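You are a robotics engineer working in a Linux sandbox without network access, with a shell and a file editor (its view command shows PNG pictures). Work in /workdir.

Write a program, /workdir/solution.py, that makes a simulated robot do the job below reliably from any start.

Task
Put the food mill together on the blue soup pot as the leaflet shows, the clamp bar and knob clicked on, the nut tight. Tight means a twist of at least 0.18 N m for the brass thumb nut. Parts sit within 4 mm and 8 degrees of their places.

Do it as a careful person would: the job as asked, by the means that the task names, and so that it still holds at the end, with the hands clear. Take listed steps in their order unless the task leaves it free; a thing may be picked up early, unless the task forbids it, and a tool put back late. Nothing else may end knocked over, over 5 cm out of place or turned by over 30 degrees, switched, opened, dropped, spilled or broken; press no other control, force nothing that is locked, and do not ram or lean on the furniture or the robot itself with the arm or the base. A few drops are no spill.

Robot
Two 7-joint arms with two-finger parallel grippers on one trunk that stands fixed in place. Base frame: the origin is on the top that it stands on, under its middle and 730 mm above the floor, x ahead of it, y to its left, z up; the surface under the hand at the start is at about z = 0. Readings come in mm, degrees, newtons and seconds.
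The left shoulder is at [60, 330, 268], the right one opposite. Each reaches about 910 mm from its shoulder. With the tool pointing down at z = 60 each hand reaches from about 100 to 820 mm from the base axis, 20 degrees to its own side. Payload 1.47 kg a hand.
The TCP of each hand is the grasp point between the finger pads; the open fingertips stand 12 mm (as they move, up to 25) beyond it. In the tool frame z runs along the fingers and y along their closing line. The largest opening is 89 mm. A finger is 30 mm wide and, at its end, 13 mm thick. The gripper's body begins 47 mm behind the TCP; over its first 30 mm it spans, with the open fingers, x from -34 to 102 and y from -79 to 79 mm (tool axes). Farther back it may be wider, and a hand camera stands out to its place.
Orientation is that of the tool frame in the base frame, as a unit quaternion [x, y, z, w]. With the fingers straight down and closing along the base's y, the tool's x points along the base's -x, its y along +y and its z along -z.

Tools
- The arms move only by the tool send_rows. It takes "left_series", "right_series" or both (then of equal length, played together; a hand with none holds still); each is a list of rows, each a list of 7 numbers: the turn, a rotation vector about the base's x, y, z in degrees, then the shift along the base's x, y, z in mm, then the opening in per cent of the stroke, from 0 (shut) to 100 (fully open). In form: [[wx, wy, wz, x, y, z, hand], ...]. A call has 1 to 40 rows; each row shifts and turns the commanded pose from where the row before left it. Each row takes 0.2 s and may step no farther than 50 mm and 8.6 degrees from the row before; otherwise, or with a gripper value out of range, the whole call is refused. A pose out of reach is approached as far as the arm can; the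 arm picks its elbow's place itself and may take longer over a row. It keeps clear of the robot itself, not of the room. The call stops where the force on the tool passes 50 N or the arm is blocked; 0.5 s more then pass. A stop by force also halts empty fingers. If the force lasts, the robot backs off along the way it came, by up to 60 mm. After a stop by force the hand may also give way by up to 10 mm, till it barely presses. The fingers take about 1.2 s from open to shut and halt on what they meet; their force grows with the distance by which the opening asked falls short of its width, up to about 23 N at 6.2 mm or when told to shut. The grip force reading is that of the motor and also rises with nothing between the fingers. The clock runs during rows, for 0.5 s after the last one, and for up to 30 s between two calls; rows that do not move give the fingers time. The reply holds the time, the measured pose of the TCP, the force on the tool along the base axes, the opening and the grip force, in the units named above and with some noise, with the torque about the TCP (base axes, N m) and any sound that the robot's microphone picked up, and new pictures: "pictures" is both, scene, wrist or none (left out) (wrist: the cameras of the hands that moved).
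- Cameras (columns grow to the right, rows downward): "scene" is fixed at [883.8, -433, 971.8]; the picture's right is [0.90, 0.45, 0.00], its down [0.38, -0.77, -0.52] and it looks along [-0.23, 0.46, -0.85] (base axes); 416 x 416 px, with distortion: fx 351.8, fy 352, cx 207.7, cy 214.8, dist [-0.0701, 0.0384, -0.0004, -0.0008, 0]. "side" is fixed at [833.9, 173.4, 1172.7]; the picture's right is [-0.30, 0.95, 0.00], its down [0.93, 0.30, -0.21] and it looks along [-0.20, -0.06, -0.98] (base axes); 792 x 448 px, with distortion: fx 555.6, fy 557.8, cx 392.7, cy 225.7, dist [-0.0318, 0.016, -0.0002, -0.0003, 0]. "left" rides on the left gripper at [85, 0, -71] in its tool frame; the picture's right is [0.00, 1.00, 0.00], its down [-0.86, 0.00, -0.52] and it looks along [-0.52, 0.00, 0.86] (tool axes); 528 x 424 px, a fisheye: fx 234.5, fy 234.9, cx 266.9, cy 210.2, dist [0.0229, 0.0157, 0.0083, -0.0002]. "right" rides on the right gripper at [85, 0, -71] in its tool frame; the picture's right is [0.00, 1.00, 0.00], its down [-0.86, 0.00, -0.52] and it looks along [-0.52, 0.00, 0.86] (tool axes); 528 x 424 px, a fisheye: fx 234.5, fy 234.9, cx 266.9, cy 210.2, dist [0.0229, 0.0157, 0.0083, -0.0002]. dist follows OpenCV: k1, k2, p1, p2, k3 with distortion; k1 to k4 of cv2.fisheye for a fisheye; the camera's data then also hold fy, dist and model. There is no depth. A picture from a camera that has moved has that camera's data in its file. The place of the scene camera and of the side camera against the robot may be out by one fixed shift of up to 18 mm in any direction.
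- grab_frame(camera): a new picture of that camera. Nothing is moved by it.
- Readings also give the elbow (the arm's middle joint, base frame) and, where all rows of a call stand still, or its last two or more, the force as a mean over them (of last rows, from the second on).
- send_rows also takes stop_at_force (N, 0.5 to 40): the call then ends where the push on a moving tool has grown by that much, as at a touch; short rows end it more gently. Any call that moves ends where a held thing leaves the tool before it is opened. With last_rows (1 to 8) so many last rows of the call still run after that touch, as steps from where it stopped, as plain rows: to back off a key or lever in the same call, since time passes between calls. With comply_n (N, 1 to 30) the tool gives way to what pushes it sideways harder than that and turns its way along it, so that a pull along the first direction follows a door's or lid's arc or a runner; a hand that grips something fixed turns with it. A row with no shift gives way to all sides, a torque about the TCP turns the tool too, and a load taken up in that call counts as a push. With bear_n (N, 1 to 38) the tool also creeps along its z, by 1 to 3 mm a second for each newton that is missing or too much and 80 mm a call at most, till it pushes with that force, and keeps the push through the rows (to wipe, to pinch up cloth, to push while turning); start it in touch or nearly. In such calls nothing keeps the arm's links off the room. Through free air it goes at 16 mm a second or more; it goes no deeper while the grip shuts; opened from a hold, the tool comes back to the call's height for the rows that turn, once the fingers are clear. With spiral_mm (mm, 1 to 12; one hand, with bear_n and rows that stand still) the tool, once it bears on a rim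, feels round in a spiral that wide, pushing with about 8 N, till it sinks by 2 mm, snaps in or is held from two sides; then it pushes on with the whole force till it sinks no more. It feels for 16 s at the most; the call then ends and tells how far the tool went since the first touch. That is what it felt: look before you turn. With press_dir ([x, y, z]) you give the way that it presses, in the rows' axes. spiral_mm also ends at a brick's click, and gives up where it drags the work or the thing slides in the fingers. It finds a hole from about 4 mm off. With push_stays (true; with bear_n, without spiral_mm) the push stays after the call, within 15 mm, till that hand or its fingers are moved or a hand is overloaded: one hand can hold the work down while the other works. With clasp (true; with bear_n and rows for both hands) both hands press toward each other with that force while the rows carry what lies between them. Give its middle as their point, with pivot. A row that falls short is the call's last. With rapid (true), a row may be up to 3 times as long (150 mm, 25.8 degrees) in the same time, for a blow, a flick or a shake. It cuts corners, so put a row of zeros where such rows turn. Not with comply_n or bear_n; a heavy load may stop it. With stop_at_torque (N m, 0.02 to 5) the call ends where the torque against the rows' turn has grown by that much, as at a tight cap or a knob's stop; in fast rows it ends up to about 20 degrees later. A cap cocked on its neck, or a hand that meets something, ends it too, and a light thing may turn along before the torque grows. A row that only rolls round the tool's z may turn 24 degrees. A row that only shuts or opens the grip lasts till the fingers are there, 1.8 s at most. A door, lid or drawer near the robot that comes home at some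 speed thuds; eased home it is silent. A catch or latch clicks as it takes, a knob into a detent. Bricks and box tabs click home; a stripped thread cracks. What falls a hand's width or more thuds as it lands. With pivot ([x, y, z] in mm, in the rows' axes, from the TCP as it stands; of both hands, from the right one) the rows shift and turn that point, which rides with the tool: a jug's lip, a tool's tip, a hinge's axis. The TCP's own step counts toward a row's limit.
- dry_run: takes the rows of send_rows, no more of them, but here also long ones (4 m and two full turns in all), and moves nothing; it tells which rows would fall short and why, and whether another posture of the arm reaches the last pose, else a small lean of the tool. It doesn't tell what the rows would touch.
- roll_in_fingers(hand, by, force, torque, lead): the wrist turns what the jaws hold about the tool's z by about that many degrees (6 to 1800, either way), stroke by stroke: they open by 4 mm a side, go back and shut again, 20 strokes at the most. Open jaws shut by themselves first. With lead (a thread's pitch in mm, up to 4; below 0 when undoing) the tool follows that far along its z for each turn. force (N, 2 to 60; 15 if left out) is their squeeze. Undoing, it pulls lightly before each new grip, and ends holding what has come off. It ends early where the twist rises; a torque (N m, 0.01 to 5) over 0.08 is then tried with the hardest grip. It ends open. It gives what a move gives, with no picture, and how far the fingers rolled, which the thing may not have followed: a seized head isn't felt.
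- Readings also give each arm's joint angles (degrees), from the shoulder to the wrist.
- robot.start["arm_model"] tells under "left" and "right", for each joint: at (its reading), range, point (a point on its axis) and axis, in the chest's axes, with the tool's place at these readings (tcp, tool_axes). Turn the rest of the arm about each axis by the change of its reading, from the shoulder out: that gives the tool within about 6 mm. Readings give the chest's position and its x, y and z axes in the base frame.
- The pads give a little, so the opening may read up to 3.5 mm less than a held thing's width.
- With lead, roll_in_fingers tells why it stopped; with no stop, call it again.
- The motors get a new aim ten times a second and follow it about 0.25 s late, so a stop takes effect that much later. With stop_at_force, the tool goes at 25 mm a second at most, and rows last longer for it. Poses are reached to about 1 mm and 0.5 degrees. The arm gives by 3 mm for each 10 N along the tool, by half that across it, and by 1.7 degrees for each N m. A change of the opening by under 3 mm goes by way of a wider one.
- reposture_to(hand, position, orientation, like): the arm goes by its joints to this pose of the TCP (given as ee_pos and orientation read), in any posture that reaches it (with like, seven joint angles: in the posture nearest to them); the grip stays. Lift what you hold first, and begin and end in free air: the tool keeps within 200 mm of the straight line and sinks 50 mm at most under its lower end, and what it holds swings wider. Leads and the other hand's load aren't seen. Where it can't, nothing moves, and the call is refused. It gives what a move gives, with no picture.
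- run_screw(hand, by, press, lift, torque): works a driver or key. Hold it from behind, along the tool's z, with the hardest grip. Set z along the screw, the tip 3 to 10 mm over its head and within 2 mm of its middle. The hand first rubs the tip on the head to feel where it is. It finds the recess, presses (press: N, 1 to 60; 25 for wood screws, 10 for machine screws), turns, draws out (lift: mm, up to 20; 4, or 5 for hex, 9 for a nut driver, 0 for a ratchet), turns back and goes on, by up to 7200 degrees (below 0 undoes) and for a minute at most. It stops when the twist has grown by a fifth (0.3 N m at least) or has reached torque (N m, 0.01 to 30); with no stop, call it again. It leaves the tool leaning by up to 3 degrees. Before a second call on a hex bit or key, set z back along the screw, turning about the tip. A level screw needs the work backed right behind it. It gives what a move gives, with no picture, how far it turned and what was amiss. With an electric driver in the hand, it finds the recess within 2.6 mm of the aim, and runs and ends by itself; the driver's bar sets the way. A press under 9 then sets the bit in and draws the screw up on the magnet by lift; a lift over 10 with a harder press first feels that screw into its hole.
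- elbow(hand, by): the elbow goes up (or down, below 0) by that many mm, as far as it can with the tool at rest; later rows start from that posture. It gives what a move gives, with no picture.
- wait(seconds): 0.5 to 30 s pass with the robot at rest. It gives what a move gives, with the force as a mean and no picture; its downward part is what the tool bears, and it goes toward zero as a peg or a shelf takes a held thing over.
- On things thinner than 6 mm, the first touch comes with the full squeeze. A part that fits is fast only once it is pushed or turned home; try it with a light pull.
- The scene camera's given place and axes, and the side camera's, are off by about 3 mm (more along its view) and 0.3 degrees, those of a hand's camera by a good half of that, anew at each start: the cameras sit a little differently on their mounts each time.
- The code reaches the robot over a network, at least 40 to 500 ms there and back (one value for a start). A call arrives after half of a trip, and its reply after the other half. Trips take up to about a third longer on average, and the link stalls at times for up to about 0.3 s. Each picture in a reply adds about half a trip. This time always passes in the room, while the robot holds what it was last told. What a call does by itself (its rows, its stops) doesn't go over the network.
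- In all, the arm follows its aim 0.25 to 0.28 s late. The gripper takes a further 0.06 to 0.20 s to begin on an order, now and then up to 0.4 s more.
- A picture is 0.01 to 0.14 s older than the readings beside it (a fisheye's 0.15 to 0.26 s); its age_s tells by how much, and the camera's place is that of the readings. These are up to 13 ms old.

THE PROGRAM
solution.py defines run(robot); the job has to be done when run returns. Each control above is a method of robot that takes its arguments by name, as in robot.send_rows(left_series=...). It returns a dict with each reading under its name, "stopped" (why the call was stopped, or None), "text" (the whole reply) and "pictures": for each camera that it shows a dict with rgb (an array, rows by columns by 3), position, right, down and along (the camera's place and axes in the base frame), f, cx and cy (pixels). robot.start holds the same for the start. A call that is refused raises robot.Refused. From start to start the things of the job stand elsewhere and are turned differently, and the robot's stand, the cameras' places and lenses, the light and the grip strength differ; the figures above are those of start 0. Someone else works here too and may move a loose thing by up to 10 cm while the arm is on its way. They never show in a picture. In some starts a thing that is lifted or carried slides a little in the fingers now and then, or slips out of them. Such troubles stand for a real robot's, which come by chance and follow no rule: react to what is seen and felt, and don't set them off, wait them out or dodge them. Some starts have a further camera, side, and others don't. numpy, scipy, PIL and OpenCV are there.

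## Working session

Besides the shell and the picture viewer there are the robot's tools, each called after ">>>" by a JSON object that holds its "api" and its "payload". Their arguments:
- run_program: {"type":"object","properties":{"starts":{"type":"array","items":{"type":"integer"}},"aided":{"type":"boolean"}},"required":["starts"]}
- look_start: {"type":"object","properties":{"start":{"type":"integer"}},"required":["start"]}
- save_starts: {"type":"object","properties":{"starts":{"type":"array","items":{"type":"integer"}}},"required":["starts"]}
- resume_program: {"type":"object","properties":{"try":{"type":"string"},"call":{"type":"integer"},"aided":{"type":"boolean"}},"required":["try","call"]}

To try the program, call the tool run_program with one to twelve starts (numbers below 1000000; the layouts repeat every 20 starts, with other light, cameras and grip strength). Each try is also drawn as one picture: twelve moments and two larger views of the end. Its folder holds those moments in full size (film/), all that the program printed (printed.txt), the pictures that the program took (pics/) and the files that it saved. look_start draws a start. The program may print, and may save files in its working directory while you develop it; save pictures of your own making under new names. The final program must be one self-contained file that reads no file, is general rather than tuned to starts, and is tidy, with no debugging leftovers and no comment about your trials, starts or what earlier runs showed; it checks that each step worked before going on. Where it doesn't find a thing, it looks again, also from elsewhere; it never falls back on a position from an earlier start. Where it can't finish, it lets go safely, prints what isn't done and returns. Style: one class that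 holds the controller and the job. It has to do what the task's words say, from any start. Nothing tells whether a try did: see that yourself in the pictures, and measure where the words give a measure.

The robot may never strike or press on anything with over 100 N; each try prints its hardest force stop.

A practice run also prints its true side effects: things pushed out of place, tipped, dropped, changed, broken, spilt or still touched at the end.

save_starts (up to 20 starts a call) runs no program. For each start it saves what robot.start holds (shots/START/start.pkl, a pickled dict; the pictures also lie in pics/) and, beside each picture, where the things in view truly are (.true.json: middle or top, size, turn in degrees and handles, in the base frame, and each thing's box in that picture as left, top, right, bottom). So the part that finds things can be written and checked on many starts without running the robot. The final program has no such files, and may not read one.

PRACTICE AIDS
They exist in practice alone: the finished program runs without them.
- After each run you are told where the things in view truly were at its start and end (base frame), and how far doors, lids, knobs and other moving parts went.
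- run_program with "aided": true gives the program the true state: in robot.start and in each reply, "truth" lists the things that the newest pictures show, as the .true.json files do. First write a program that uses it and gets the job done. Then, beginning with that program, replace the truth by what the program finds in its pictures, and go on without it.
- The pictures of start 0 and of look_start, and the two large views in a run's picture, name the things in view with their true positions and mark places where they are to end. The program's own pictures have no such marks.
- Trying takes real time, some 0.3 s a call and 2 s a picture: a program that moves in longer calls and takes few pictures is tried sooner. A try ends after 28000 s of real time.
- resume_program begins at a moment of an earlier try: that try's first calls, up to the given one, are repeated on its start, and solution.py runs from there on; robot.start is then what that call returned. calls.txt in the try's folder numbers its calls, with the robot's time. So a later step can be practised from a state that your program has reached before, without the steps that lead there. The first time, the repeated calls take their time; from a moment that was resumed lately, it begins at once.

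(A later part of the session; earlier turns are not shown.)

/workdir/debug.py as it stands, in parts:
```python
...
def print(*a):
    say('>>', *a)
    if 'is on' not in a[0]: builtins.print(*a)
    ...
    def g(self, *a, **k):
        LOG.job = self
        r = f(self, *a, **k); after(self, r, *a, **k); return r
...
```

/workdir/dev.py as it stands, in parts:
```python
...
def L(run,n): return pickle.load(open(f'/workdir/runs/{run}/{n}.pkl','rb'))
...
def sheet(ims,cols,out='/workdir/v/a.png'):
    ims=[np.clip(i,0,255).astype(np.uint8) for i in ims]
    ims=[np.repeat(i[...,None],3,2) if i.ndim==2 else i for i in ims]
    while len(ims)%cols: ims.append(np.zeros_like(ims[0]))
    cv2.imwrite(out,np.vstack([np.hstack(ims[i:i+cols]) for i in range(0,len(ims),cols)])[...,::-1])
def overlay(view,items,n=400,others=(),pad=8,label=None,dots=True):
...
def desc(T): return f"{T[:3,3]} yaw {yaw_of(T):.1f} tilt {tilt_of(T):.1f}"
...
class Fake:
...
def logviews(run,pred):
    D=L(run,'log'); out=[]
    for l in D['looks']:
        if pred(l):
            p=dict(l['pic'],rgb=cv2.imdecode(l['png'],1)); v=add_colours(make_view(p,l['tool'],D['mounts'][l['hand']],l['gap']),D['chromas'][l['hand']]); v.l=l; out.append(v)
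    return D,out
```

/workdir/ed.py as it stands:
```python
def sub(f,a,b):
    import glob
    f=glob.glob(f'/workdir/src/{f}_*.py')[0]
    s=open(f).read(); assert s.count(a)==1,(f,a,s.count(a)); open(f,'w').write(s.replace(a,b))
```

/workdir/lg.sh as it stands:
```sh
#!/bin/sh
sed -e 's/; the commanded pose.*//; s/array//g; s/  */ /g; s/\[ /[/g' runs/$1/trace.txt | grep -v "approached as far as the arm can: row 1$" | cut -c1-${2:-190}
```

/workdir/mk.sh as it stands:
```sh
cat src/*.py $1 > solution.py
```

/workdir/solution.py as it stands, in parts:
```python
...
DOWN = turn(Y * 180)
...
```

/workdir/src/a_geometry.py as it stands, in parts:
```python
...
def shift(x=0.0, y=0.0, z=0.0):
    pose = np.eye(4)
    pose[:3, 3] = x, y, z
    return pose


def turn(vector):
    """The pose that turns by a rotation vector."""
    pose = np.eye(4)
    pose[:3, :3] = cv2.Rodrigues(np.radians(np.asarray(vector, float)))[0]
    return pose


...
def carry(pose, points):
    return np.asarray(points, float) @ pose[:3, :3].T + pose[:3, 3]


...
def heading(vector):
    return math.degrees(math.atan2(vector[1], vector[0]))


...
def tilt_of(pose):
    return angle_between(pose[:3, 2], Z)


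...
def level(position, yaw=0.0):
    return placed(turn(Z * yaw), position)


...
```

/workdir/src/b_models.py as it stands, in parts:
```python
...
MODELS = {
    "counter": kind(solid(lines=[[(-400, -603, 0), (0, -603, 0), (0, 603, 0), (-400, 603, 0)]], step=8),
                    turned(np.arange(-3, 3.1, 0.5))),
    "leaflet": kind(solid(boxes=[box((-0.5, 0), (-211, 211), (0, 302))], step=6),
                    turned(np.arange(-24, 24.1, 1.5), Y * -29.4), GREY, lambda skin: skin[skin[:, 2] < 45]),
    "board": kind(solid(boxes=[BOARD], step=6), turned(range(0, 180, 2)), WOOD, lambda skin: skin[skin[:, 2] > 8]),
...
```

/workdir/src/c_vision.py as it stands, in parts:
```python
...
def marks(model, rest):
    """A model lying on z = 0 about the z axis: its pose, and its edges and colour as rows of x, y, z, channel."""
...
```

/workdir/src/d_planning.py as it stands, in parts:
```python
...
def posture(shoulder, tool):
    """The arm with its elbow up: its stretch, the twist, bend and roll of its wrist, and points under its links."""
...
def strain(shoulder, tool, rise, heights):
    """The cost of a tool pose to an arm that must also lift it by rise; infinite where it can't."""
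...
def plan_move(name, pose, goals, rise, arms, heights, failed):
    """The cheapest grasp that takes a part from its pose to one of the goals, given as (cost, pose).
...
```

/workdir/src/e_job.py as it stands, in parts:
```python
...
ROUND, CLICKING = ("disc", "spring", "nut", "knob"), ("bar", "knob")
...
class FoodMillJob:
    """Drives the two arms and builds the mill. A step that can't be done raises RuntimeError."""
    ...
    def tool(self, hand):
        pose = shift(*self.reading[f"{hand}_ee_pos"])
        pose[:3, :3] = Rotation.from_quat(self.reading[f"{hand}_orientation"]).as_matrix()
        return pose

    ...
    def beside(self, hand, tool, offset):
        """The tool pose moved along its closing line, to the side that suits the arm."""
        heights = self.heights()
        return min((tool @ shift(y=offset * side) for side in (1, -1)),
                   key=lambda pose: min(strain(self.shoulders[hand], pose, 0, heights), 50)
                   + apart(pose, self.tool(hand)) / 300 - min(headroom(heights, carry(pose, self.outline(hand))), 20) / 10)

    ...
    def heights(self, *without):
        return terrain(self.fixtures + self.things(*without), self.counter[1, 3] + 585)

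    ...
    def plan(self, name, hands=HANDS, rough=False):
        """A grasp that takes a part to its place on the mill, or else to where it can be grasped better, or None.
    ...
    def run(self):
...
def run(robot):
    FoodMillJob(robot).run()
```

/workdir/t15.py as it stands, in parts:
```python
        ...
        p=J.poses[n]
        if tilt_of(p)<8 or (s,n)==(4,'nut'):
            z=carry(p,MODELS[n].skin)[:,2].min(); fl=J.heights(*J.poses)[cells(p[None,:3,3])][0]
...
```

```bash
cd /workdir && python3 - <<'E'
from ed import sub
sub('d','for sway in (-25, 25))','for sway in (-35, -18, 18, 35))')
sub('d','itertools.product((52,), range(-104, 0, 17)','itertools.product((56,), range(-106, 0, 17)')
E
cat > t20.py <<'E'
from dev import *
for s in (18,13):
    J=FoodMillJob(Fake(s)); J.counter,J.fixtures,J.poses=pickle.load(open(f'worlds/{s}.pkl','rb'))
    for n,p in J.poses.items(): print(n,desc(p),p[:3,2])
    h=J.heights(); im=cv2.applyColorMap(np.clip(np.sqrt(h)*20,0,255).astype(np.uint8),cv2.COLORMAP_JET)[100:470,120:800]
    cv2.imwrite(f'v/h{s}.png',im)
    print(J.counter[:3,3])
a=np.vstack([cv2.imread(f'v/h{s}.png') for s in (18,13)]); cv2.imwrite('v/a.png',a)
E
OMP_NUM_THREADS=1 python3 t20.py; OMP_NUM_THREADS=1 python3 t15.py 4 7 12 15
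```

```text
pot [656.98 -35.54   0.  ] yaw 0.0 tilt 0.0 [0. 0. 1.]
hopper [ 472.36 -402.86    9.58] yaw 177.9 tilt 0.2 [-0.  0.  1.]
disc [484.54  72.03   6.84] yaw 0.0 tilt 5.0 [-0.02 -0.09  1.  ]
paddle [417.36 365.92   8.67] yaw 65.6 tilt 0.7 [-0.   -0.01  1.  ]
bar [575.46 260.58   9.81] yaw 95.9 tilt 1.4 [-0.02  0.    1.  ]
knob [506.01 -75.18  -1.65] yaw -0.0 tilt 1.5 [-0.03 -0.01  1.  ]
nut [ 606.03 -473.11    7.08] yaw -0.0 tilt 4.7 [-0.05  0.06  1.  ]
crank [720.57 245.9   -0.23] yaw 162.7 tilt 9.9 [ 0.15 -0.09  0.98]
spring [ 665.79 -391.58    9.13] yaw 0.1 tilt 87.8 [1.   0.   0.04]
[737.94 -34.42   0.  ]
pot [447.16  52.8    0.  ] yaw 0.0 tilt 0.0 [0. 0. 1.]
hopper [ 451.23 -252.35    8.57] yaw -93.2 tilt 0.6 [-0.01  0.    1.  ]
disc [447.1  231.68   8.96] yaw -0.0 tilt 1.6 [-0.02  0.02  1.  ]
paddle [392.47 475.66   2.12] yaw -17.8 tilt 16.2 [-0.28 -0.03  0.96]
bar [572.13 303.9    8.04] yaw 87.5 tilt 1.3 [-0.02 -0.    1.  ]
knob [557.33 -12.12  -1.74] yaw 0.0 tilt 5.2 [-0.08 -0.04  1.  ]
nut [698.45 -44.44   2.61] yaw -0.0 tilt 5.0 [-0.08  0.04  1.  ]
crank [622.44 192.56   7.88] yaw -37.0 tilt 10.7 [-0.07 -0.17  0.98]
spring [ 642.64 -444.88   11.64] yaw 85.8 tilt 94.8 [ 0.07  0.99 -0.08]
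[738.41  64.39  -0.  ]
4 hopper r 18 p18 w6 y-165 7.6s | disc l 6 p0 w11.6 | paddle l 5 p0 w12.4 | spring r 7 p0 w19.6 | bar l 11 p0 w26.6 | crank l 11 p0 w22 | nut r 9 p0 w26.6 | T 6.0 r | knob r 5 p0 w25.6 11
7 hopper r 19 p18 w6 y180 7.4s | disc l 9 p10 w11.6 | paddle l 4 p0 w12.4 | spring r 8 p0 w19.6 3.2s | bar l 7 p0 w26.6 | crank l 21 p10 w7.6 | nut r 9 p0 w26.6 | T 6.0 r | knob l 5 p0 w25.6 13
12 hopper r 19 p18 w6 y180 6.9s | disc l 6 p0 w11.6 | paddle l 5 p0 w12.4 | spring r 7 p0 w19.6 | bar l 7 p0 w26.6 | crank l 15 p10 w7.6 | nut r 8 p0 w26.6 | T 6.0 r | knob r 5 p0 w25.6 10
15 hopper r 18 p18 w6 y-165 6.2s | disc r 6 p0 w11.6 | paddle l 5 p0 w12.4 | spring r 7 p0 w19.6 | bar l 7 p0 w26.6 | crank r 10 p0 w22 | nut r 11 p10 w26.6 | T 6.0 r | knob r 5 p0 w25.6 9
```

View /workdir/v/a.png

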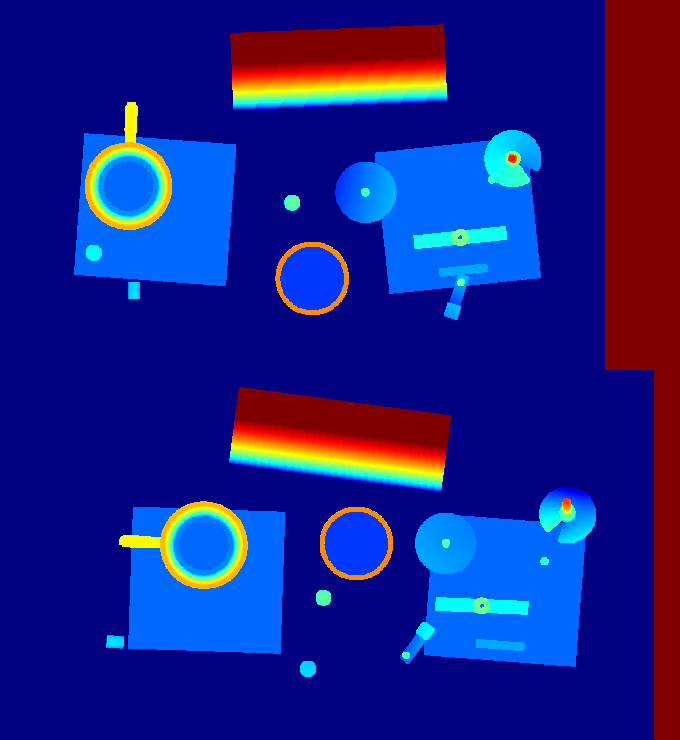

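```bash
cd /workdir && python3 - <<'E'
from ed import sub
sub('d','56, -56, 66, -66)','56, -56, 66, -66, 90, -90)')
sub('a','''def apart(a, b):''','''def unrolled(pose):
    """The pose of a round thing, turned about its own axis until its y is level."""
    return level(pose[:3, 3], heading(pose[:3, 2])) @ turn(Y * tilt_of(pose))


def apart(a, b):''')
sub('e','''        if name in ROUND:
            poses = [level(pose[:3, 3], heading(pose[:3, 2])) @ turn(Y * tilt_of(pose)) for pose in poses]
        return min((plan_move(name, pose, goals, rise, arms, heights, self.failed_grasps) for pose in poses),
                   key=lambda plan: plan.cost)
''','''        return min((plan_move(name, unrolled(pose) if name in ROUND else pose, goals, rise, arms, heights, self.failed_grasps)
                    for pose in poses), key=lambda plan: plan.cost)
''')
sub('e','''lying = marks(MODELS[name], pose)[0]''','''lying = shift(z=0.5) @ marks(MODELS[name], unrolled(pose) if name in ROUND else pose)[0]''')
E
sed -i "s/        if tilt_of(p)<8 or/        if n=='spring' and tilt_of(p)>45: J.poses[n]=level((*p[:2,3],8.9),heading(p[:3,2]))@turn(Y*90)\n        if tilt_of(p)<8 or/" t15.py; OMP_NUM_THREADS=1 python3 t15.py 18 13
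```

```text
18 hopper r 22 p18 w6 y180 9.8s | disc r 7 p0 w11.6 | paddle l 7 p10 w12.4 | spring(RELAY) r 31 p90 w19.6 68.3s | spring l 18 p32 w19.6 6.0s | bar l 9 p10 w26.6 | crank l 15 p10 w22 | nut r 10 p0 w26.6 | T 7.6 r | knob l 9 p20 w25.6 4.2s 92
13 hopper r 19 p18 w6 y15 7.6s | disc l 6 p0 w11.6 | paddle l 7 p10 w12.4 | spring r 19 p32 w19.6 2.7s | bar l 6 p0 w26.6 | crank l 12 p10 w22 | nut r 10 p0 w26.6 | T 6.0 l | knob r 8 p20 w25.6 2.8s 15
```

```bash
cd /workdir && sh mk.sh debug.py && python3 -c "import ast;ast.parse(open('solution.py').read())"
```

```text
(no output)
```

>>> {"api": "run_program", "payload": {"starts": [1,2,5,18], "aided": true}}

```text
start 1: the program ran to its end; ended at 1055 s after 528 calls; force stops 0; side effects: none; picture: runs/018_start1/film.png
truly, at the start (base frame, mm): enamel soup pot middle [527.0, -1.0, 45.0], turned 68.0 degrees; mill hopper middle [483.0, -321.0, 44.0], turned -87.0 degrees; sieve disc middle [439.0, 201.0, 22.0], turned 88.0 degrees; mill paddle middle [422.0, 342.0, 66.0], turned 66.0 degrees; coil spring middle [676.0, -98.0, 15.0], turned -125.0 degrees; crank arm middle [627.0, 216.0, 24.0], turned -136.0 degrees; clamp bar middle [536.0, 330.0, 25.0], turned 88.0 degrees; brass thumb nut middle [679.0, -375.0, 14.0], turned -86.0 degrees; crank knob middle [697.0, -253.0, 13.0], turned 86.0 degrees; beech board middle [506.0, 274.0, 15.0], turned 88.0 degrees; leaflet middle [202.0, 28.0, 133.0], turned 94.0 degrees; beech board middle [528.0, -308.0, 5.0], turned 93.0 degrees
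truly, at the end (base frame, mm): enamel soup pot middle [527.0, -1.0, 45.0], turned 67.0 degrees; mill hopper middle [485.0, -11.0, 105.0], turned -165.0 degrees; sieve disc middle [524.0, -1.0, 87.0], turned 92.0 degrees; mill paddle middle [524.0, -1.0, 133.0], turned 100.0 degrees; coil spring middle [523.0, 0.0, 124.0], turned -137.0 degrees; crank arm middle [514.0, 29.0, 180.0], turned 107.0 degrees; clamp bar middle [524.0, 0.0, 147.0], turned -165.0 degrees; brass thumb nut middle [524.0, -1.0, 187.0], turned -119.0 degrees; crank knob middle [505.0, 59.0, 189.0], turned 37.0 degrees; beech board middle [528.0, -308.0, 5.0], turned 93.0 degrees; beech board middle [506.0, 274.0, 15.0], turned 88.0 degrees
The nut slipped out of the fingers.
The nut is tight.
The food mill is put together.

start 2: the program ran to its end; ended at 386 s after 219 calls; force stops 0; side effects: none; picture: runs/018_start2/film.png
truly, at the start (base frame, mm): enamel soup pot middle [498.0, -75.0, 45.0], turned 96.0 degrees; mill hopper middle [469.0, -352.0, 44.0], turned -96.0 degrees; sieve disc middle [535.0, 110.0, 22.0], turned -156.0 degrees; mill paddle middle [410.0, 339.0, 66.0], turned 59.0 degrees; coil spring middle [647.0, -301.0, 24.0], turned -159.0 degrees; crank arm middle [679.0, 8.0, 15.0], turned -153.0 degrees; clamp bar middle [642.0, 345.0, 20.0], turned 3.0 degrees; brass thumb nut middle [651.0, -461.0, 14.0], turned -100.0 degrees; crank knob middle [628.0, -91.0, 19.0], turned -161.0 degrees; leaflet middle [204.0, -51.0, 133.0], turned 95.0 degrees; beech board middle [515.0, -347.0, 5.0], turned 84.0 degrees; beech board middle [533.0, 253.0, 15.0], turned 91.0 degrees
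truly, at the end (base frame, mm): enamel soup pot middle [498.0, -75.0, 45.0], turned 96.0 degrees; mill hopper middle [465.0, -94.0, 105.0], turned -151.0 degrees; sieve disc middle [501.0, -74.0, 87.0], turned -152.0 degrees; mill paddle middle [501.0, -74.0, 133.0], turned 128.0 degrees; coil spring middle [501.0, -73.0, 124.0], turned -163.0 degrees; crank arm middle [482.0, -49.0, 178.0], turned 128.0 degrees; clamp bar middle [500.0, -75.0, 147.0], turned 29.0 degrees; brass thumb nut middle [651.0, -461.0, 14.0], turned -100.0 degrees; crank knob middle [628.0, -91.0, 19.0], turned -161.0 degrees; beech board middle [515.0, -347.0, 5.0], turned 84.0 degrees; beech board middle [533.0, 253.0, 15.0], turned 91.0 degrees
Stopped: the right arm's way is blocked. Not done: putting the nut on, putting the knob on, tightening the nut, setting the mill true.

start 5: the program ran to its end; ended at 1004 s after 485 calls; force stops 0; side effects: none; picture: runs/018_start5/film.png
truly, at the start (base frame, mm): enamel soup pot middle [441.0, 10.0, 45.0], turned 6.0 degrees; mill hopper middle [471.0, -402.0, 44.0], turned 21.0 degrees; sieve disc middle [443.0, 222.0, 22.0], turned 92.0 degrees; mill paddle middle [515.0, 397.0, 65.0], turned -59.0 degrees; coil spring middle [618.0, -207.0, 24.0], turned -149.0 degrees; crank arm middle [458.0, 124.0, 15.0], turned 180.0 degrees; clamp bar middle [685.0, 376.0, 16.0], turned -92.0 degrees; brass thumb nut middle [643.0, -33.0, 8.0], turned -127.0 degrees; crank knob middle [636.0, 58.0, 19.0], turned 110.0 degrees; beech board middle [526.0, -325.0, 5.0], turned 81.0 degrees; leaflet middle [211.0, 5.0, 133.0], turned 87.0 degrees; beech board middle [505.0, 300.0, 15.0], turned 92.0 degrees
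truly, at the end (base frame, mm): enamel soup pot middle [441.0, 10.0, 45.0], turned 6.0 degrees; mill hopper middle [480.0, 22.0, 105.0], turned 13.0 degrees; sieve disc middle [441.0, 13.0, 87.0], turned 90.0 degrees; mill paddle middle [441.0, 13.0, 133.0], turned -76.0 degrees; coil spring middle [441.0, 14.0, 124.0], turned -155.0 degrees; crank arm middle [450.0, -16.0, 180.0], turned -73.0 degrees; clamp bar middle [441.0, 12.0, 147.0], turned 13.0 degrees; brass thumb nut middle [441.0, 13.0, 187.0], turned -172.0 degrees; crank knob middle [459.0, -46.0, 189.0], turned 108.0 degrees; beech board middle [526.0, -325.0, 5.0], turned 81.0 degrees; beech board middle [505.0, 300.0, 15.0], turned 92.0 degrees
The nut is tight.
The food mill is put together.

start 18: the program ran to its end; ended at 1082 s after 518 calls; force stops 0; side effects: none; picture: runs/018_start18/film.png
truly, at the start (base frame, mm): enamel soup pot middle [660.0, -37.0, 45.0], turned 162.0 degrees; mill hopper middle [432.0, -402.0, 44.0], turned 178.0 degrees; sieve disc middle [486.0, 70.0, 19.0], turned 87.0 degrees; mill paddle middle [417.0, 365.0, 65.0], turned 66.0 degrees; coil spring middle [682.0, -393.0, 10.0], turned -90.0 degrees; crank arm middle [696.0, 253.0, 21.0], turned 163.0 degrees; clamp bar middle [576.0, 261.0, 25.0], turned 96.0 degrees; brass thumb nut middle [605.0, -473.0, 17.0], turned -53.0 degrees; crank knob middle [505.0, -75.0, 19.0], turned -86.0 degrees; leaflet middle [212.0, 16.0, 133.0], turned 92.0 degrees; beech board middle [519.0, -350.0, 5.0], turned 86.0 degrees; beech board middle [532.0, 256.0, 15.0], turned 96.0 degrees
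truly, at the end (base frame, mm): enamel soup pot middle [660.0, -37.0, 45.0], turned 162.0 degrees; mill hopper middle [618.0, -37.0, 105.0], turned -177.0 degrees; sieve disc middle [659.0, -36.0, 87.0], turned 84.0 degrees; mill paddle middle [660.0, -35.0, 133.0], turned 93.0 degrees; coil spring middle [660.0, -35.0, 124.0], turned -175.0 degrees; crank arm middle [657.0, -5.0, 180.0], turned 95.0 degrees; clamp bar middle [659.0, -35.0, 147.0], turned -177.0 degrees; brass thumb nut middle [660.0, -35.0, 187.0], turned -108.0 degrees; crank knob middle [654.0, 26.0, 189.0], turned -133.0 degrees; beech board middle [519.0, -350.0, 5.0], turned 86.0 degrees; beech board middle [532.0, 256.0, 15.0], turned 96.0 degrees
The nut is tight.
Stopped: the mill doesn't sit true on the pot. Not done: setting the mill true.
```

```bash
cd /workdir; ./lg.sh 018_start2 220 | tail -22; for s in 1 5 18; do echo == $s;  ./lg.sh 018_start$s 170 | sed -n '/The knob is on/,$p' | cut -d' ' -f2-; done
```

```text
312s #175 >> The bar is on.
321s #180 search crank 0.50 [705.6 22.3 -1.3] y-153.1 t0.0 [err [-0.4 0.6 -1.4] y-153 t0]
321s #180 APPROACH crank left final=True cost 12.6 w7.6 gap 23.6 grip [62. 0. 28.9] pitch 0 goalyaw 130 j [35 52 -10 65 8 64 53]
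333s #187 grip True moved(tool) [-0.1 -1.9 0.3] [-0.1 0.1 -1.8] [0.57, 0.58, 0.56, 0.57] gap 7.9 [err [-0.8 0.1 -2.1] y-151 t0]
333s #187 pick_up True gap 7.9
342s #192 grip True moved(tool) [0.4 0. -0.7] [0.1 0.2 0.1] [0.61, 0.61, 0.61, 0.63] gap 7.9 [err [0.3 -0.3 -1.1] y130 t0]
342s #192 track True [0.61] [-0.1 0.1 0.2] [err [1.5 0.7 -1.2] y96 t0]
342s #192 measure paddle True [0.68, 0.68, 0.68] [501.6 -72.9 76.6] y128.5 t0.4 [err [0.3 0.8 -0.1] y129 t1]
351s #198 lower True [501.1 -73.6 163.3] y128.7 t0.5 aim [501.2 -73.4 164.6] y128.5 t0.4
360s #204 track True [0.52] [-0.1 0.1 -0. ] [err [1.4 0.7 -1.2] y96 t0]
360s #204 SITS crank True [0.57, 0.57] [501.2 -73.2 163.6] y128.6 t3.4 off [0.1 0.1 -1. ] [err [-0.4 0.1 -1.4] y128 t4]
360s #204 >> The crank is on.
374s #212 ! right hand out of reach, approached as far as the arm can: row 4 (row 4: the arm is stretched; short by 6.0 mm and 2.0 degrees)
374s #212 ! the right upper arm leant on something, up to 46 N
374s #212 ! stopped in row 5 (right hand): the arm was blocked (upper arm on something outside)
377s #213 ! the right upper arm leant on something, up to 36 N
379s #215 ! right hand out of reach, approached as far as the arm can: row 2 (row 2: the arm is stretched; short by 10.0 mm and 2.0 degrees)
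379s #215 ! the right upper arm leant on something, up to 43 N
379s #215 ! stopped in row 3 (right hand): the arm was blocked (upper arm on something outside)
381s #216 ! the right upper arm leant on something, up to 37 N
381s #216 >> Stopped: the right arm's way is blocked. Not done: putting the nut on, putting the knob on, tightening the nut, setting the mill true.
386s #219 END ['pot', 'hopper', 'disc', 'paddle', 'spring', 'bar', 'crank'] cpu 43 elbow-wall 174 j1 6.9
== 1
#441 >> The knob is on.
#442 MOVED leaflet [175.0, 23.0, 133.0] [141.0, 19.0, 133.0] 0
#442 ! the right wrist leant on something, up to 16 N
#453 track True [0.47] [-0.9 0.6 -0.4] [err [-1.6 -0.8 -0.1] y67 t0]
#453 measure pot True [0.25] [522.6 -0.6 0.5] y-2.6 t0.0 [err [-4.4 0.4 -0.1] y67 t0]
#453 measure crank True [0.44, 0.44, 0.44] [523.5 -2.3 164.2] y101.8 t0.1 [err [0.3 0.4 -0.9] y102 t0]
#453 measure nut True [0.65] [523.6 -2.1 178.9] y118.2 t1.7 [err [0.4 0. -1.3] y-125 t0]
#453 measure knob True [0.71] [510.2 58.3 169.4] y-45.1 t0.0 [err [0.2 0.2 -0.7] y32 t0]
#453 INSPECT [-1.7 1. -0. ] 5.1 true [3. 2.] nut [4. 1.] [-166.0, 95.0, 102.0]
#488 track True [0.48] [0.2 0.6 -0.1] [err [-4.2 1. -0.2] y67 t0]
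#488 measure pot True [0.28] [522.4 -0.5 0.4] y-1.9 t0.0 [err [-4.5 0.5 -0.2] y67 t0]
#488 measure crank True [0.42, 0.42, 0.41] [523.9 -1.3 164.2] y107.7 t0.1 [err [-0.3 -0.4 -0.8] y107 t0]
#488 measure nut True [0.65] [524. -1.4 178.8] y123.9 t1.3 [err [-0.1 -0.3 -0.4] y-120 t0]
#488 measure knob True [0.72] [505.6 57.8 169.8] y-39.3 t0.1 [err [0.6 -0.2 -0.3] y37 t0]
#488 INSPECT [-2.1 0.5 -0. ] -0.1 true [3. 1.] nut [3. 0.] [-165.0, 100.0, 107.0]
#524 track True [0.49] [-0.3 0.8 0.1] [err [-4.9 1.3 -0.1] y67 t0]
#524 measure pot True [0.29] [522.4 0.6 0.5] y-1.4 t0.0 [err [-4.6 1.6 -0.1] y67 t0]
#524 measure crank True [0.42, 0.31, 0.41] [523.5 -0.4 164.3] y107.8 t0.1 [err [0.3 -0.5 -0.8] y107 t0]
#524 measure nut True [0.68] [523.6 -0.4 178.9] y124.5 t1.3 [err [-0.5 0.7 -0.3] y-119 t0]
#524 measure knob True [0.7] [505. 58.6 169.9] y-38.8 t0.1 [err [-0.1 -0.4 -0.2] y37 t0]
#524 INSPECT [-1.8 0.8 -0. ] 0.3 true [3. 0.] nut [3. 0.] [-165.0, 100.0, 107.0]
#524 >> The food mill is put together.
#528 END ['pot', 'hopper', 'disc', 'paddle', 'spring', 'bar', 'crank', 'nut', 'knob'] cpu 72 elbow-wall 225 j1 -31.6
== 5
#388 >> The knob is on.
#402 track True [0.44] [1. 0.7 0.5] [err [1.4 0.2 0. ] y6 t0]
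#402 measure pot False [0.22] [442.4 10.2 0.6] y-0.5 t0.0 [err [1.4 0.2 0. ] y6 t0]
#417 track True [0.45] [-0.2 0.1 -0.2] [err [1.2 0.3 -0.2] y6 t0]
#417 measure pot True [0.26] [441. 14.3 0.4] y-0.5 t0.0 [err [0. 4.3 -0.2] y6 t0]
#417 measure crank True [0.41, 0.4, 0.4] [444.1 11.8 164.4] y-76.0 t0.1 [err [0.5 0.4 -0.7] y-76 t0]
#417 measure nut True [0.65] [444. 11.2 178.6] y179.5 t1.0 [err [-0.2 0.2 -0.6] y-174 t0]
#417 measure knob True [0.73] [459.1 -48.6 169.4] y-74.9 t0.0 [err [0.1 0.4 -0.7] y106 t0]
#417 INSPECT [-2.1 3.5 -0. ] 3.6 true [-3. -1.] nut [-3. -1.] [15.0, -78.0, -76.0]
#441 track True [0.44] [-2.4 1.7 0. ] [err [-2.4 5.9 -0.2] y6 t0]
#441 measure pot False [0.17] [438.6 15.9 0.4] y-2.0 t0.0 [err [-2.4 5.9 -0.2] y6 t0]
#456 track True [0.46] [-0. -0.1 -0.1] [err [-2.4 5.8 -0.3] y6 t0]
#456 measure pot True [0.27] [440.8 14.5 0.3] y-2.0 t0.0 [err [-0.2 4.5 -0.3] y6 t0]
#456 measure crank True [0.39, 0.38, 0.38] [440.6 14.5 164.7] y-73.8 t0.0 [err [-0.9 1.4 -0.5] y-73 t0]
#456 measure nut True [0.64] [440.4 13. 178.5] y-178.5 t0.9 [err [0.3 -0. -0.7] y-171 t0]
#456 measure knob True [0.74] [458.6 -46.2 169.3] y-73.0 t0.0 [err [-0.4 -0.2 -0.7] y109 t0]
#456 INSPECT [0.2 2.2 -0. ] -0.2 true [0. -3.] nut [1. -3.] [13.0, -75.0, -73.0]
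#479 track True [0.44] [-0.1 0.1 0. ] [err [-0.3 4.6 -0.3] y6 t0]
#479 measure pot True [0.34] [440.4 12.6 0.3] y-2.0 t0.0 [err [-0.6 2.6 -0.3] y6 t0]
#479 measure crank True [0.42, 0.38, 0.41] [440.6 14.1 164.6] y-73.5 t0.1 [err [-0.8 1.1 -0.5] y-73 t0]
#479 measure nut True [0.62] [440.6 13.3 178.6] y-178.7 t1.1 [err [-0.6 0.3 -0.6] y-172 t0]
#479 measure knob True [0.76] [458.5 -45.8 169.4] y-73.2 t0.0 [err [-0.5 0.2 -0.7] y108 t0]
#479 INSPECT [-0.2 0.1 -0. ] -0.4 true [0. -3.] nut [0. -3.] [13.0, -76.0, -73.0]
#479 >> The food mill is put together.
#485 END ['pot', 'hopper', 'disc', 'paddle', 'spring', 'bar', 'crank', 'nut', 'knob'] cpu 63 elbow-wall 189 j1 -8.5
== 18
#429 >> The knob is on.
#440 ! right hand out of reach, approached as far as the arm can: row 5 (row 5: the arm is stretched; short by 5.0 mm and 7.0 degrees)
#441 ! right hand out of reach, approached as far as the arm can: row 1 (row 1: the arm is stretched; short by 5.0 mm and 4.0 degrees)
#447 track True [0.52] [-0.5 -0.9 0. ] [err [-3.9 -0.3 -0.3] y162 t0]
#447 measure pot True [0.29] [659.4 -34.8 0.3] y-1.4 t0.0 [err [-0.6 2.2 -0.3] y162 t0]
#447 measure crank True [0.47, 0.46, 0.47] [655.3 -36.2 164.5] y87.1 t0.2 [err [-0.2 -1. -0.6] y87 t0]
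#447 measure nut True [0.7] [655.8 -36.2 179. ] y148.4 t1.5 [err [-0.4 -0. -0.2] y-116 t0]
#447 measure knob True [0.71] [658.1 25.7 169.6] y135.1 t0.1 [err [0.1 -0.3 -0.4] y-140 t0]
#447 INSPECT [2.9 1.3 -0. ] 8.4 true [4. 0.] nut [4. -1.] [-178.0, 85.0, 87.0]
#465 ! right hand out of reach, approached as far as the arm can: row 4 (row 4: the arm is stretched; short by 5.0 mm and 4.0 degrees)
#466 ! right hand out of reach, approached as far as the arm can: row 2 (row 2: the arm is stretched; short by 5.0 mm and 4.0 degrees)
#472 track True [0.51] [2.2 0.7 0.1] [err [1.6 2.9 -0.2] y162 t0]
#472 measure pot False [0.23] [661.6 -34.1 0.4] y-1.2 t0.0 [err [1.6 2.9 -0.2] y162 t0]
#481 ! right hand out of reach, approached as far as the arm can: row 2 (row 2: the arm is stretched; short by 7.0 mm and 7.0 degrees)
#482 ! right hand out of reach, approached as far as the arm can: row 1 (row 1: the arm is stretched; short by 7.0 mm and 6.0 degrees)
#489 track True [0.51] [0.1 0.3 0.2] [err [1.6 3.2 -0. ] y162 t0]
#489 measure pot True [0.34] [658.9 -33. 0.6] y-1.2 t0.0 [err [-1.1 4. -0. ] y162 t0]
#489 measure crank True [0.47, 0.48, 0.39] [659. -36.1 164.3] y96.7 t0.0 [err [-0.5 -0.1 -0.8] y96 t0]
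#489 measure nut True [0.68] [659.6 -35.9 179.1] y157.3 t1.4 [err [0.4 0.2 -0.1] y-107 t0]
#489 measure knob True [0.71] [652.8 25.2 169.8] y144.1 t0.0 [err [-0.2 0.2 -0.2] y-132 t0]
#489 INSPECT [0.1 2.1 -0. ] -1.0 true [1. -1.] nut [1. -1.] [-177.0, 94.0, 96.0]
#507 ! right hand out of reach, approached as far as the arm can: row 4 (row 4: the arm is stretched; short by 5.0 mm and 4.0 degrees)
#508 ! right hand out of reach, approached as far as the arm can: row 1 (row 1: the arm is stretched; short by 5.0 mm and 3.0 degrees)
#514 track True [0.52] [0.2 0.1 -0.2] [err [-0.9 4.1 -0.2] y162 t0]
#514 measure pot True [0.28] [659.8 -34.5 0.4] y-1.3 t0.0 [err [-0.2 2.5 -0.2] y162 t0]
#514 measure crank True [0.47, 0.46, 0.45] [659.1 -35.1 164.3] y95.5 t0.0 [err [-0.8 0.1 -0.9] y95 t0]
#514 measure nut True [0.69] [659.6 -35. 179. ] y156.3 t1.0 [err [-0.6 0.1 -0.2] y-108 t0]
#514 measure knob True [0.71] [654. 26.5 169.9] y143.0 t0.1 [err [0.1 0.5 -0.1] y-133 t0]
#514 INSPECT [0.9 0.6 -0. ] 0.0 true [1. -1.] nut [0. -2.] [-177.0, 93.0, 95.0]
#514 >> Stopped: the mill doesn't sit true on the pot. Not done: setting the mill true.
#518 END ['pot', 'hopper', 'disc', 'paddle', 'spring', 'bar', 'crank', 'nut', 'knob'] cpu 139 elbow-wall 187 j1 -7.1
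```

```bash
cd /workdir && for s in 1 2 5 18; do echo == $s; grep -h "MOVED\|leant\|blocked\|heard\|slipped\|pick_up False\|lower False\|survey" runs/018_start$s/trace.txt | cut -c1-150; done; grep -c elbow runs/018_start*/calls.txt; sed -n 204,219p runs/018_start2/calls.txt | tr '\n' ';'; ls runs/018_start2/film
```

```text
== 1
13s #9 survey (0,)
263s #147    MOVED bar [536.0, 330.0, 25.0] [506.0, 279.0, 25.0] 0
264s #148    MOVED bar [506.0, 279.0, 25.0] [491.0, 250.0, 25.0] 0
283s #158 survey (0,)
337s #189    ! heard: snap
430s #246 >> The nut slipped out of the fingers.
454s #258 survey (0,)
909s #435    ! heard: snap
916s #440    MOVED leaflet [213.0, 32.0, 133.0] [175.0, 23.0, 133.0] 0
916s #440    ! the right wrist leant on something, up to 21 N
916s #441    ! the right wrist leant on something, up to 17 N
918s #442    MOVED leaflet [175.0, 23.0, 133.0] [141.0, 19.0, 133.0] 0
918s #442    ! the right wrist leant on something, up to 16 N
== 2
17s #10 survey (0,)
303s #169    ! heard: snap
374s #212    ! the right upper arm leant on something, up to 46 N
374s #212    ! stopped in row 5 (right hand): the arm was blocked (upper arm on something outside); the commanded pose is now the measured one
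377s #213    ! the right upper arm leant on something, up to 36 N
379s #215    ! the right upper arm leant on something, up to 43 N
379s #215    ! stopped in row 3 (right hand): the arm was blocked (upper arm on something outside); the commanded pose is now the measured one
381s #216    ! the right upper arm leant on something, up to 37 N
381s #216 >> Stopped: the right arm's way is blocked. Not done: putting the nut on, putting the knob on, tightening the nut, setting the mill true.
== 5
17s #11 survey (0,)
307s #172    ! heard: snap
405s #226    MOVED nut [643.0, -33.0, 8.0] [597.0, -74.0, 8.0] 0
413s #231 pick_up False gap 42.4
838s #382    ! heard: snap
== 18
14s #9 survey (0,)
234s #111    MOVED spring [682.0, -393.0, 10.0] [680.0, -425.0, 10.0] 91
235s #112    MOVED spring [680.0, -425.0, 10.0] [676.0, -483.0, 10.0] 90
253s #122 survey (0,)
295s #141 survey (0,)
441s #226    ! heard: snap
934s #423    ! heard: snap
runs/018_start1/calls.txt:12
runs/018_start18/calls.txt:5
runs/018_start2/calls.txt:8
runs/018_start5/calls.txt:11
204 360.2 s send_rows;205 363.5 s send_rows;206 365.0 s send_rows;207 366.6 s send_rows;208 368.1 s send_rows;209 369.4 s elbow;210 371.2 s send_rows;211 372.9 s send_rows;212 374.5 s send_rows;213 376.8 s send_rows;214 378.1 s send_rows;215 379.3 s send_rows;216 380.7 s send_rows;217 382.6 s send_rows;218 384.1 s send_rows;219 385.6 s send_rows;00_0s.png
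01_41s.png
02_69s.png
03_87s.png
04_106s.png
05_128s.png
06_161s.png
07_191s.png
08_227s.png
09_271s.png
10_336s.png
11_386s.png
```

View /workdir/runs/018_start2/film.png

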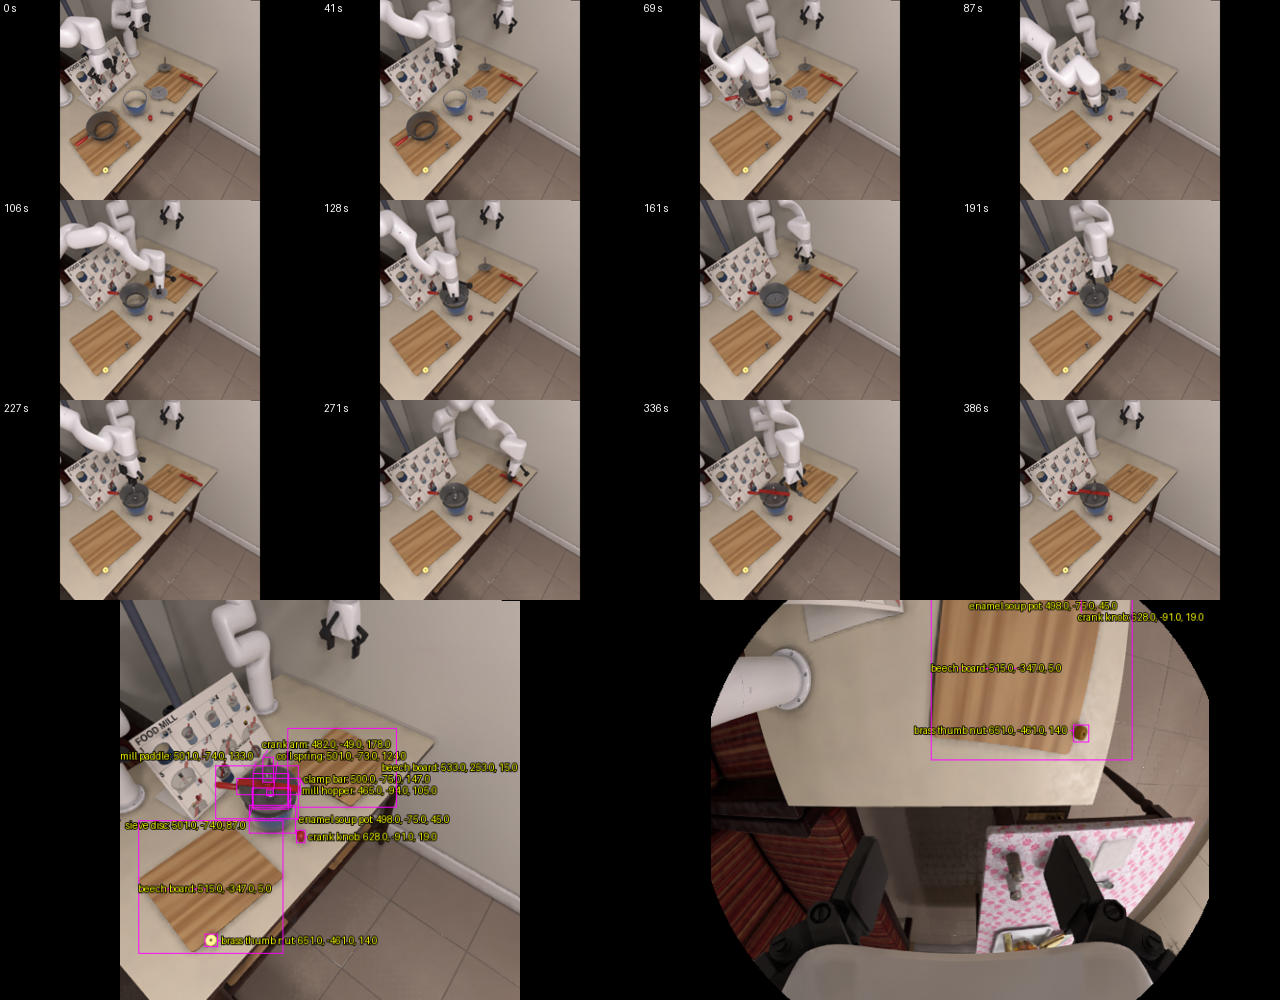

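```bash
cd /workdir && cat >> dev.py <<'E'
def restore(run,call):
    D=L(run,'log'); l=[x for x in D['looks'] if x['call']<=call][-1]
    J=FoodMillJob(Fake(int(run.split('start')[1]))); J.counter=D['counter']; J.mounts=D['mounts']; J.chromas=D['chromas']
    J.fixtures=[(MODELS[n],p) for n,p in zip(('leaflet','board','board','fittings'),D['fixtures'])]
    J.poses=dict(l['poses']); J.built=list(l['built']); J.l=l; J.D=D; tools=dict(l['tools']); J.tool=lambda h:tools[h]; J.tools=tools; J.aims=dict(tools)
    return J
E
cat > t21.py <<'E'
from dev import *
J=restore('018_start2',204); J.built.append('crank')
print(desc(J.poses['nut']),J.l['truth']['nut'])
p=J.plan('nut'); g=p.pose@p.grip; print(p.hand,p.cost,desc(g@DOWN),g[:3,2])
sh=J.shoulders[p.hand]
for q in (g,g@shift(z=-55),g@shift(z=-90),g@shift(0,70,-90),g@shift(0,-70,-90),J.beside(p.hand,g@shift(z=-90),70)):
    a=posture(sh,q); print(q[:3,3],round(a.stretch),a.elbow,round(a.roll),round(a.twist),strain(sh,q,0,J.heights()))
print(carry(J.fixtures[0][1],[(0,211,302),(0,-211,302)]), desc(J.tool('right')@DOWN))
E
OMP_NUM_THREADS=1 python3 t21.py
```

```text
[ 645.89 -459.43    6.46] yaw -1.1 tilt 35.9 {'name': 'brass thumb nut', 'centre': [651.0, -461.0, 14.0], 'size': [28.0, 27.0, 16.0], 'yaw': -100.0, 'tilt': 30, 'foot_top_z': [0.0, 28.0]}
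right 14.131080612079279 [ 660.67 -461.21   30.78] yaw 173.1 tilt 15.9 [-0.27  0.03 -0.96]
[ 660.67 -461.21   30.78] 609 [ 326.48 -385.82  388.77] 4 1 1.59490228390937
[ 675.61 -463.01   83.68] 628 [ 329.37 -385.77  382.2 ] 5 1 2.5435249994587434
[ 685.12 -464.16  117.34] 642 [ 336.76 -386.86  362.25] 5 1 inf
[ 676.73 -533.66  117.34] 651 [ 340.71 -416.62  317.04] 10 3 inf
[ 693.5  -394.66  117.34] 640 [ 338.54 -358.99  369.39] -1 0 inf
[ 676.73 -533.66  117.34] 651 [ 340.71 -416.62  317.04] 10 3 inf
[[ 132.2   153.96  265.65]
 [ 171.77 -266.18  265.65]] [ 421.2 -453.9  339.6] yaw -90.2 tilt 0.2
```

```bash
cd /workdir && cat > t22.py <<'E'
from dev import *
ims=[]
for run in ('018_start1','018_start5','018_start18'):
    D,V=logviews(run,lambda l:'knob' in l['built'])
    for v in V[:3]:
        t=v.l['truth']['pot']; pose=shift(*t['centre'][:2],0)
        ims.append(overlay(v,[(MODELS['pot'],pose)],n=480,others=[(MODELS['hopper'],v.l['poses']['hopper'])],label=f"{run[-2:]} #{v.l['call']}",pad=24))
sheet(ims,3)
E
OMP_NUM_THREADS=1 python3 t22.py
```

```text
(no output)
```

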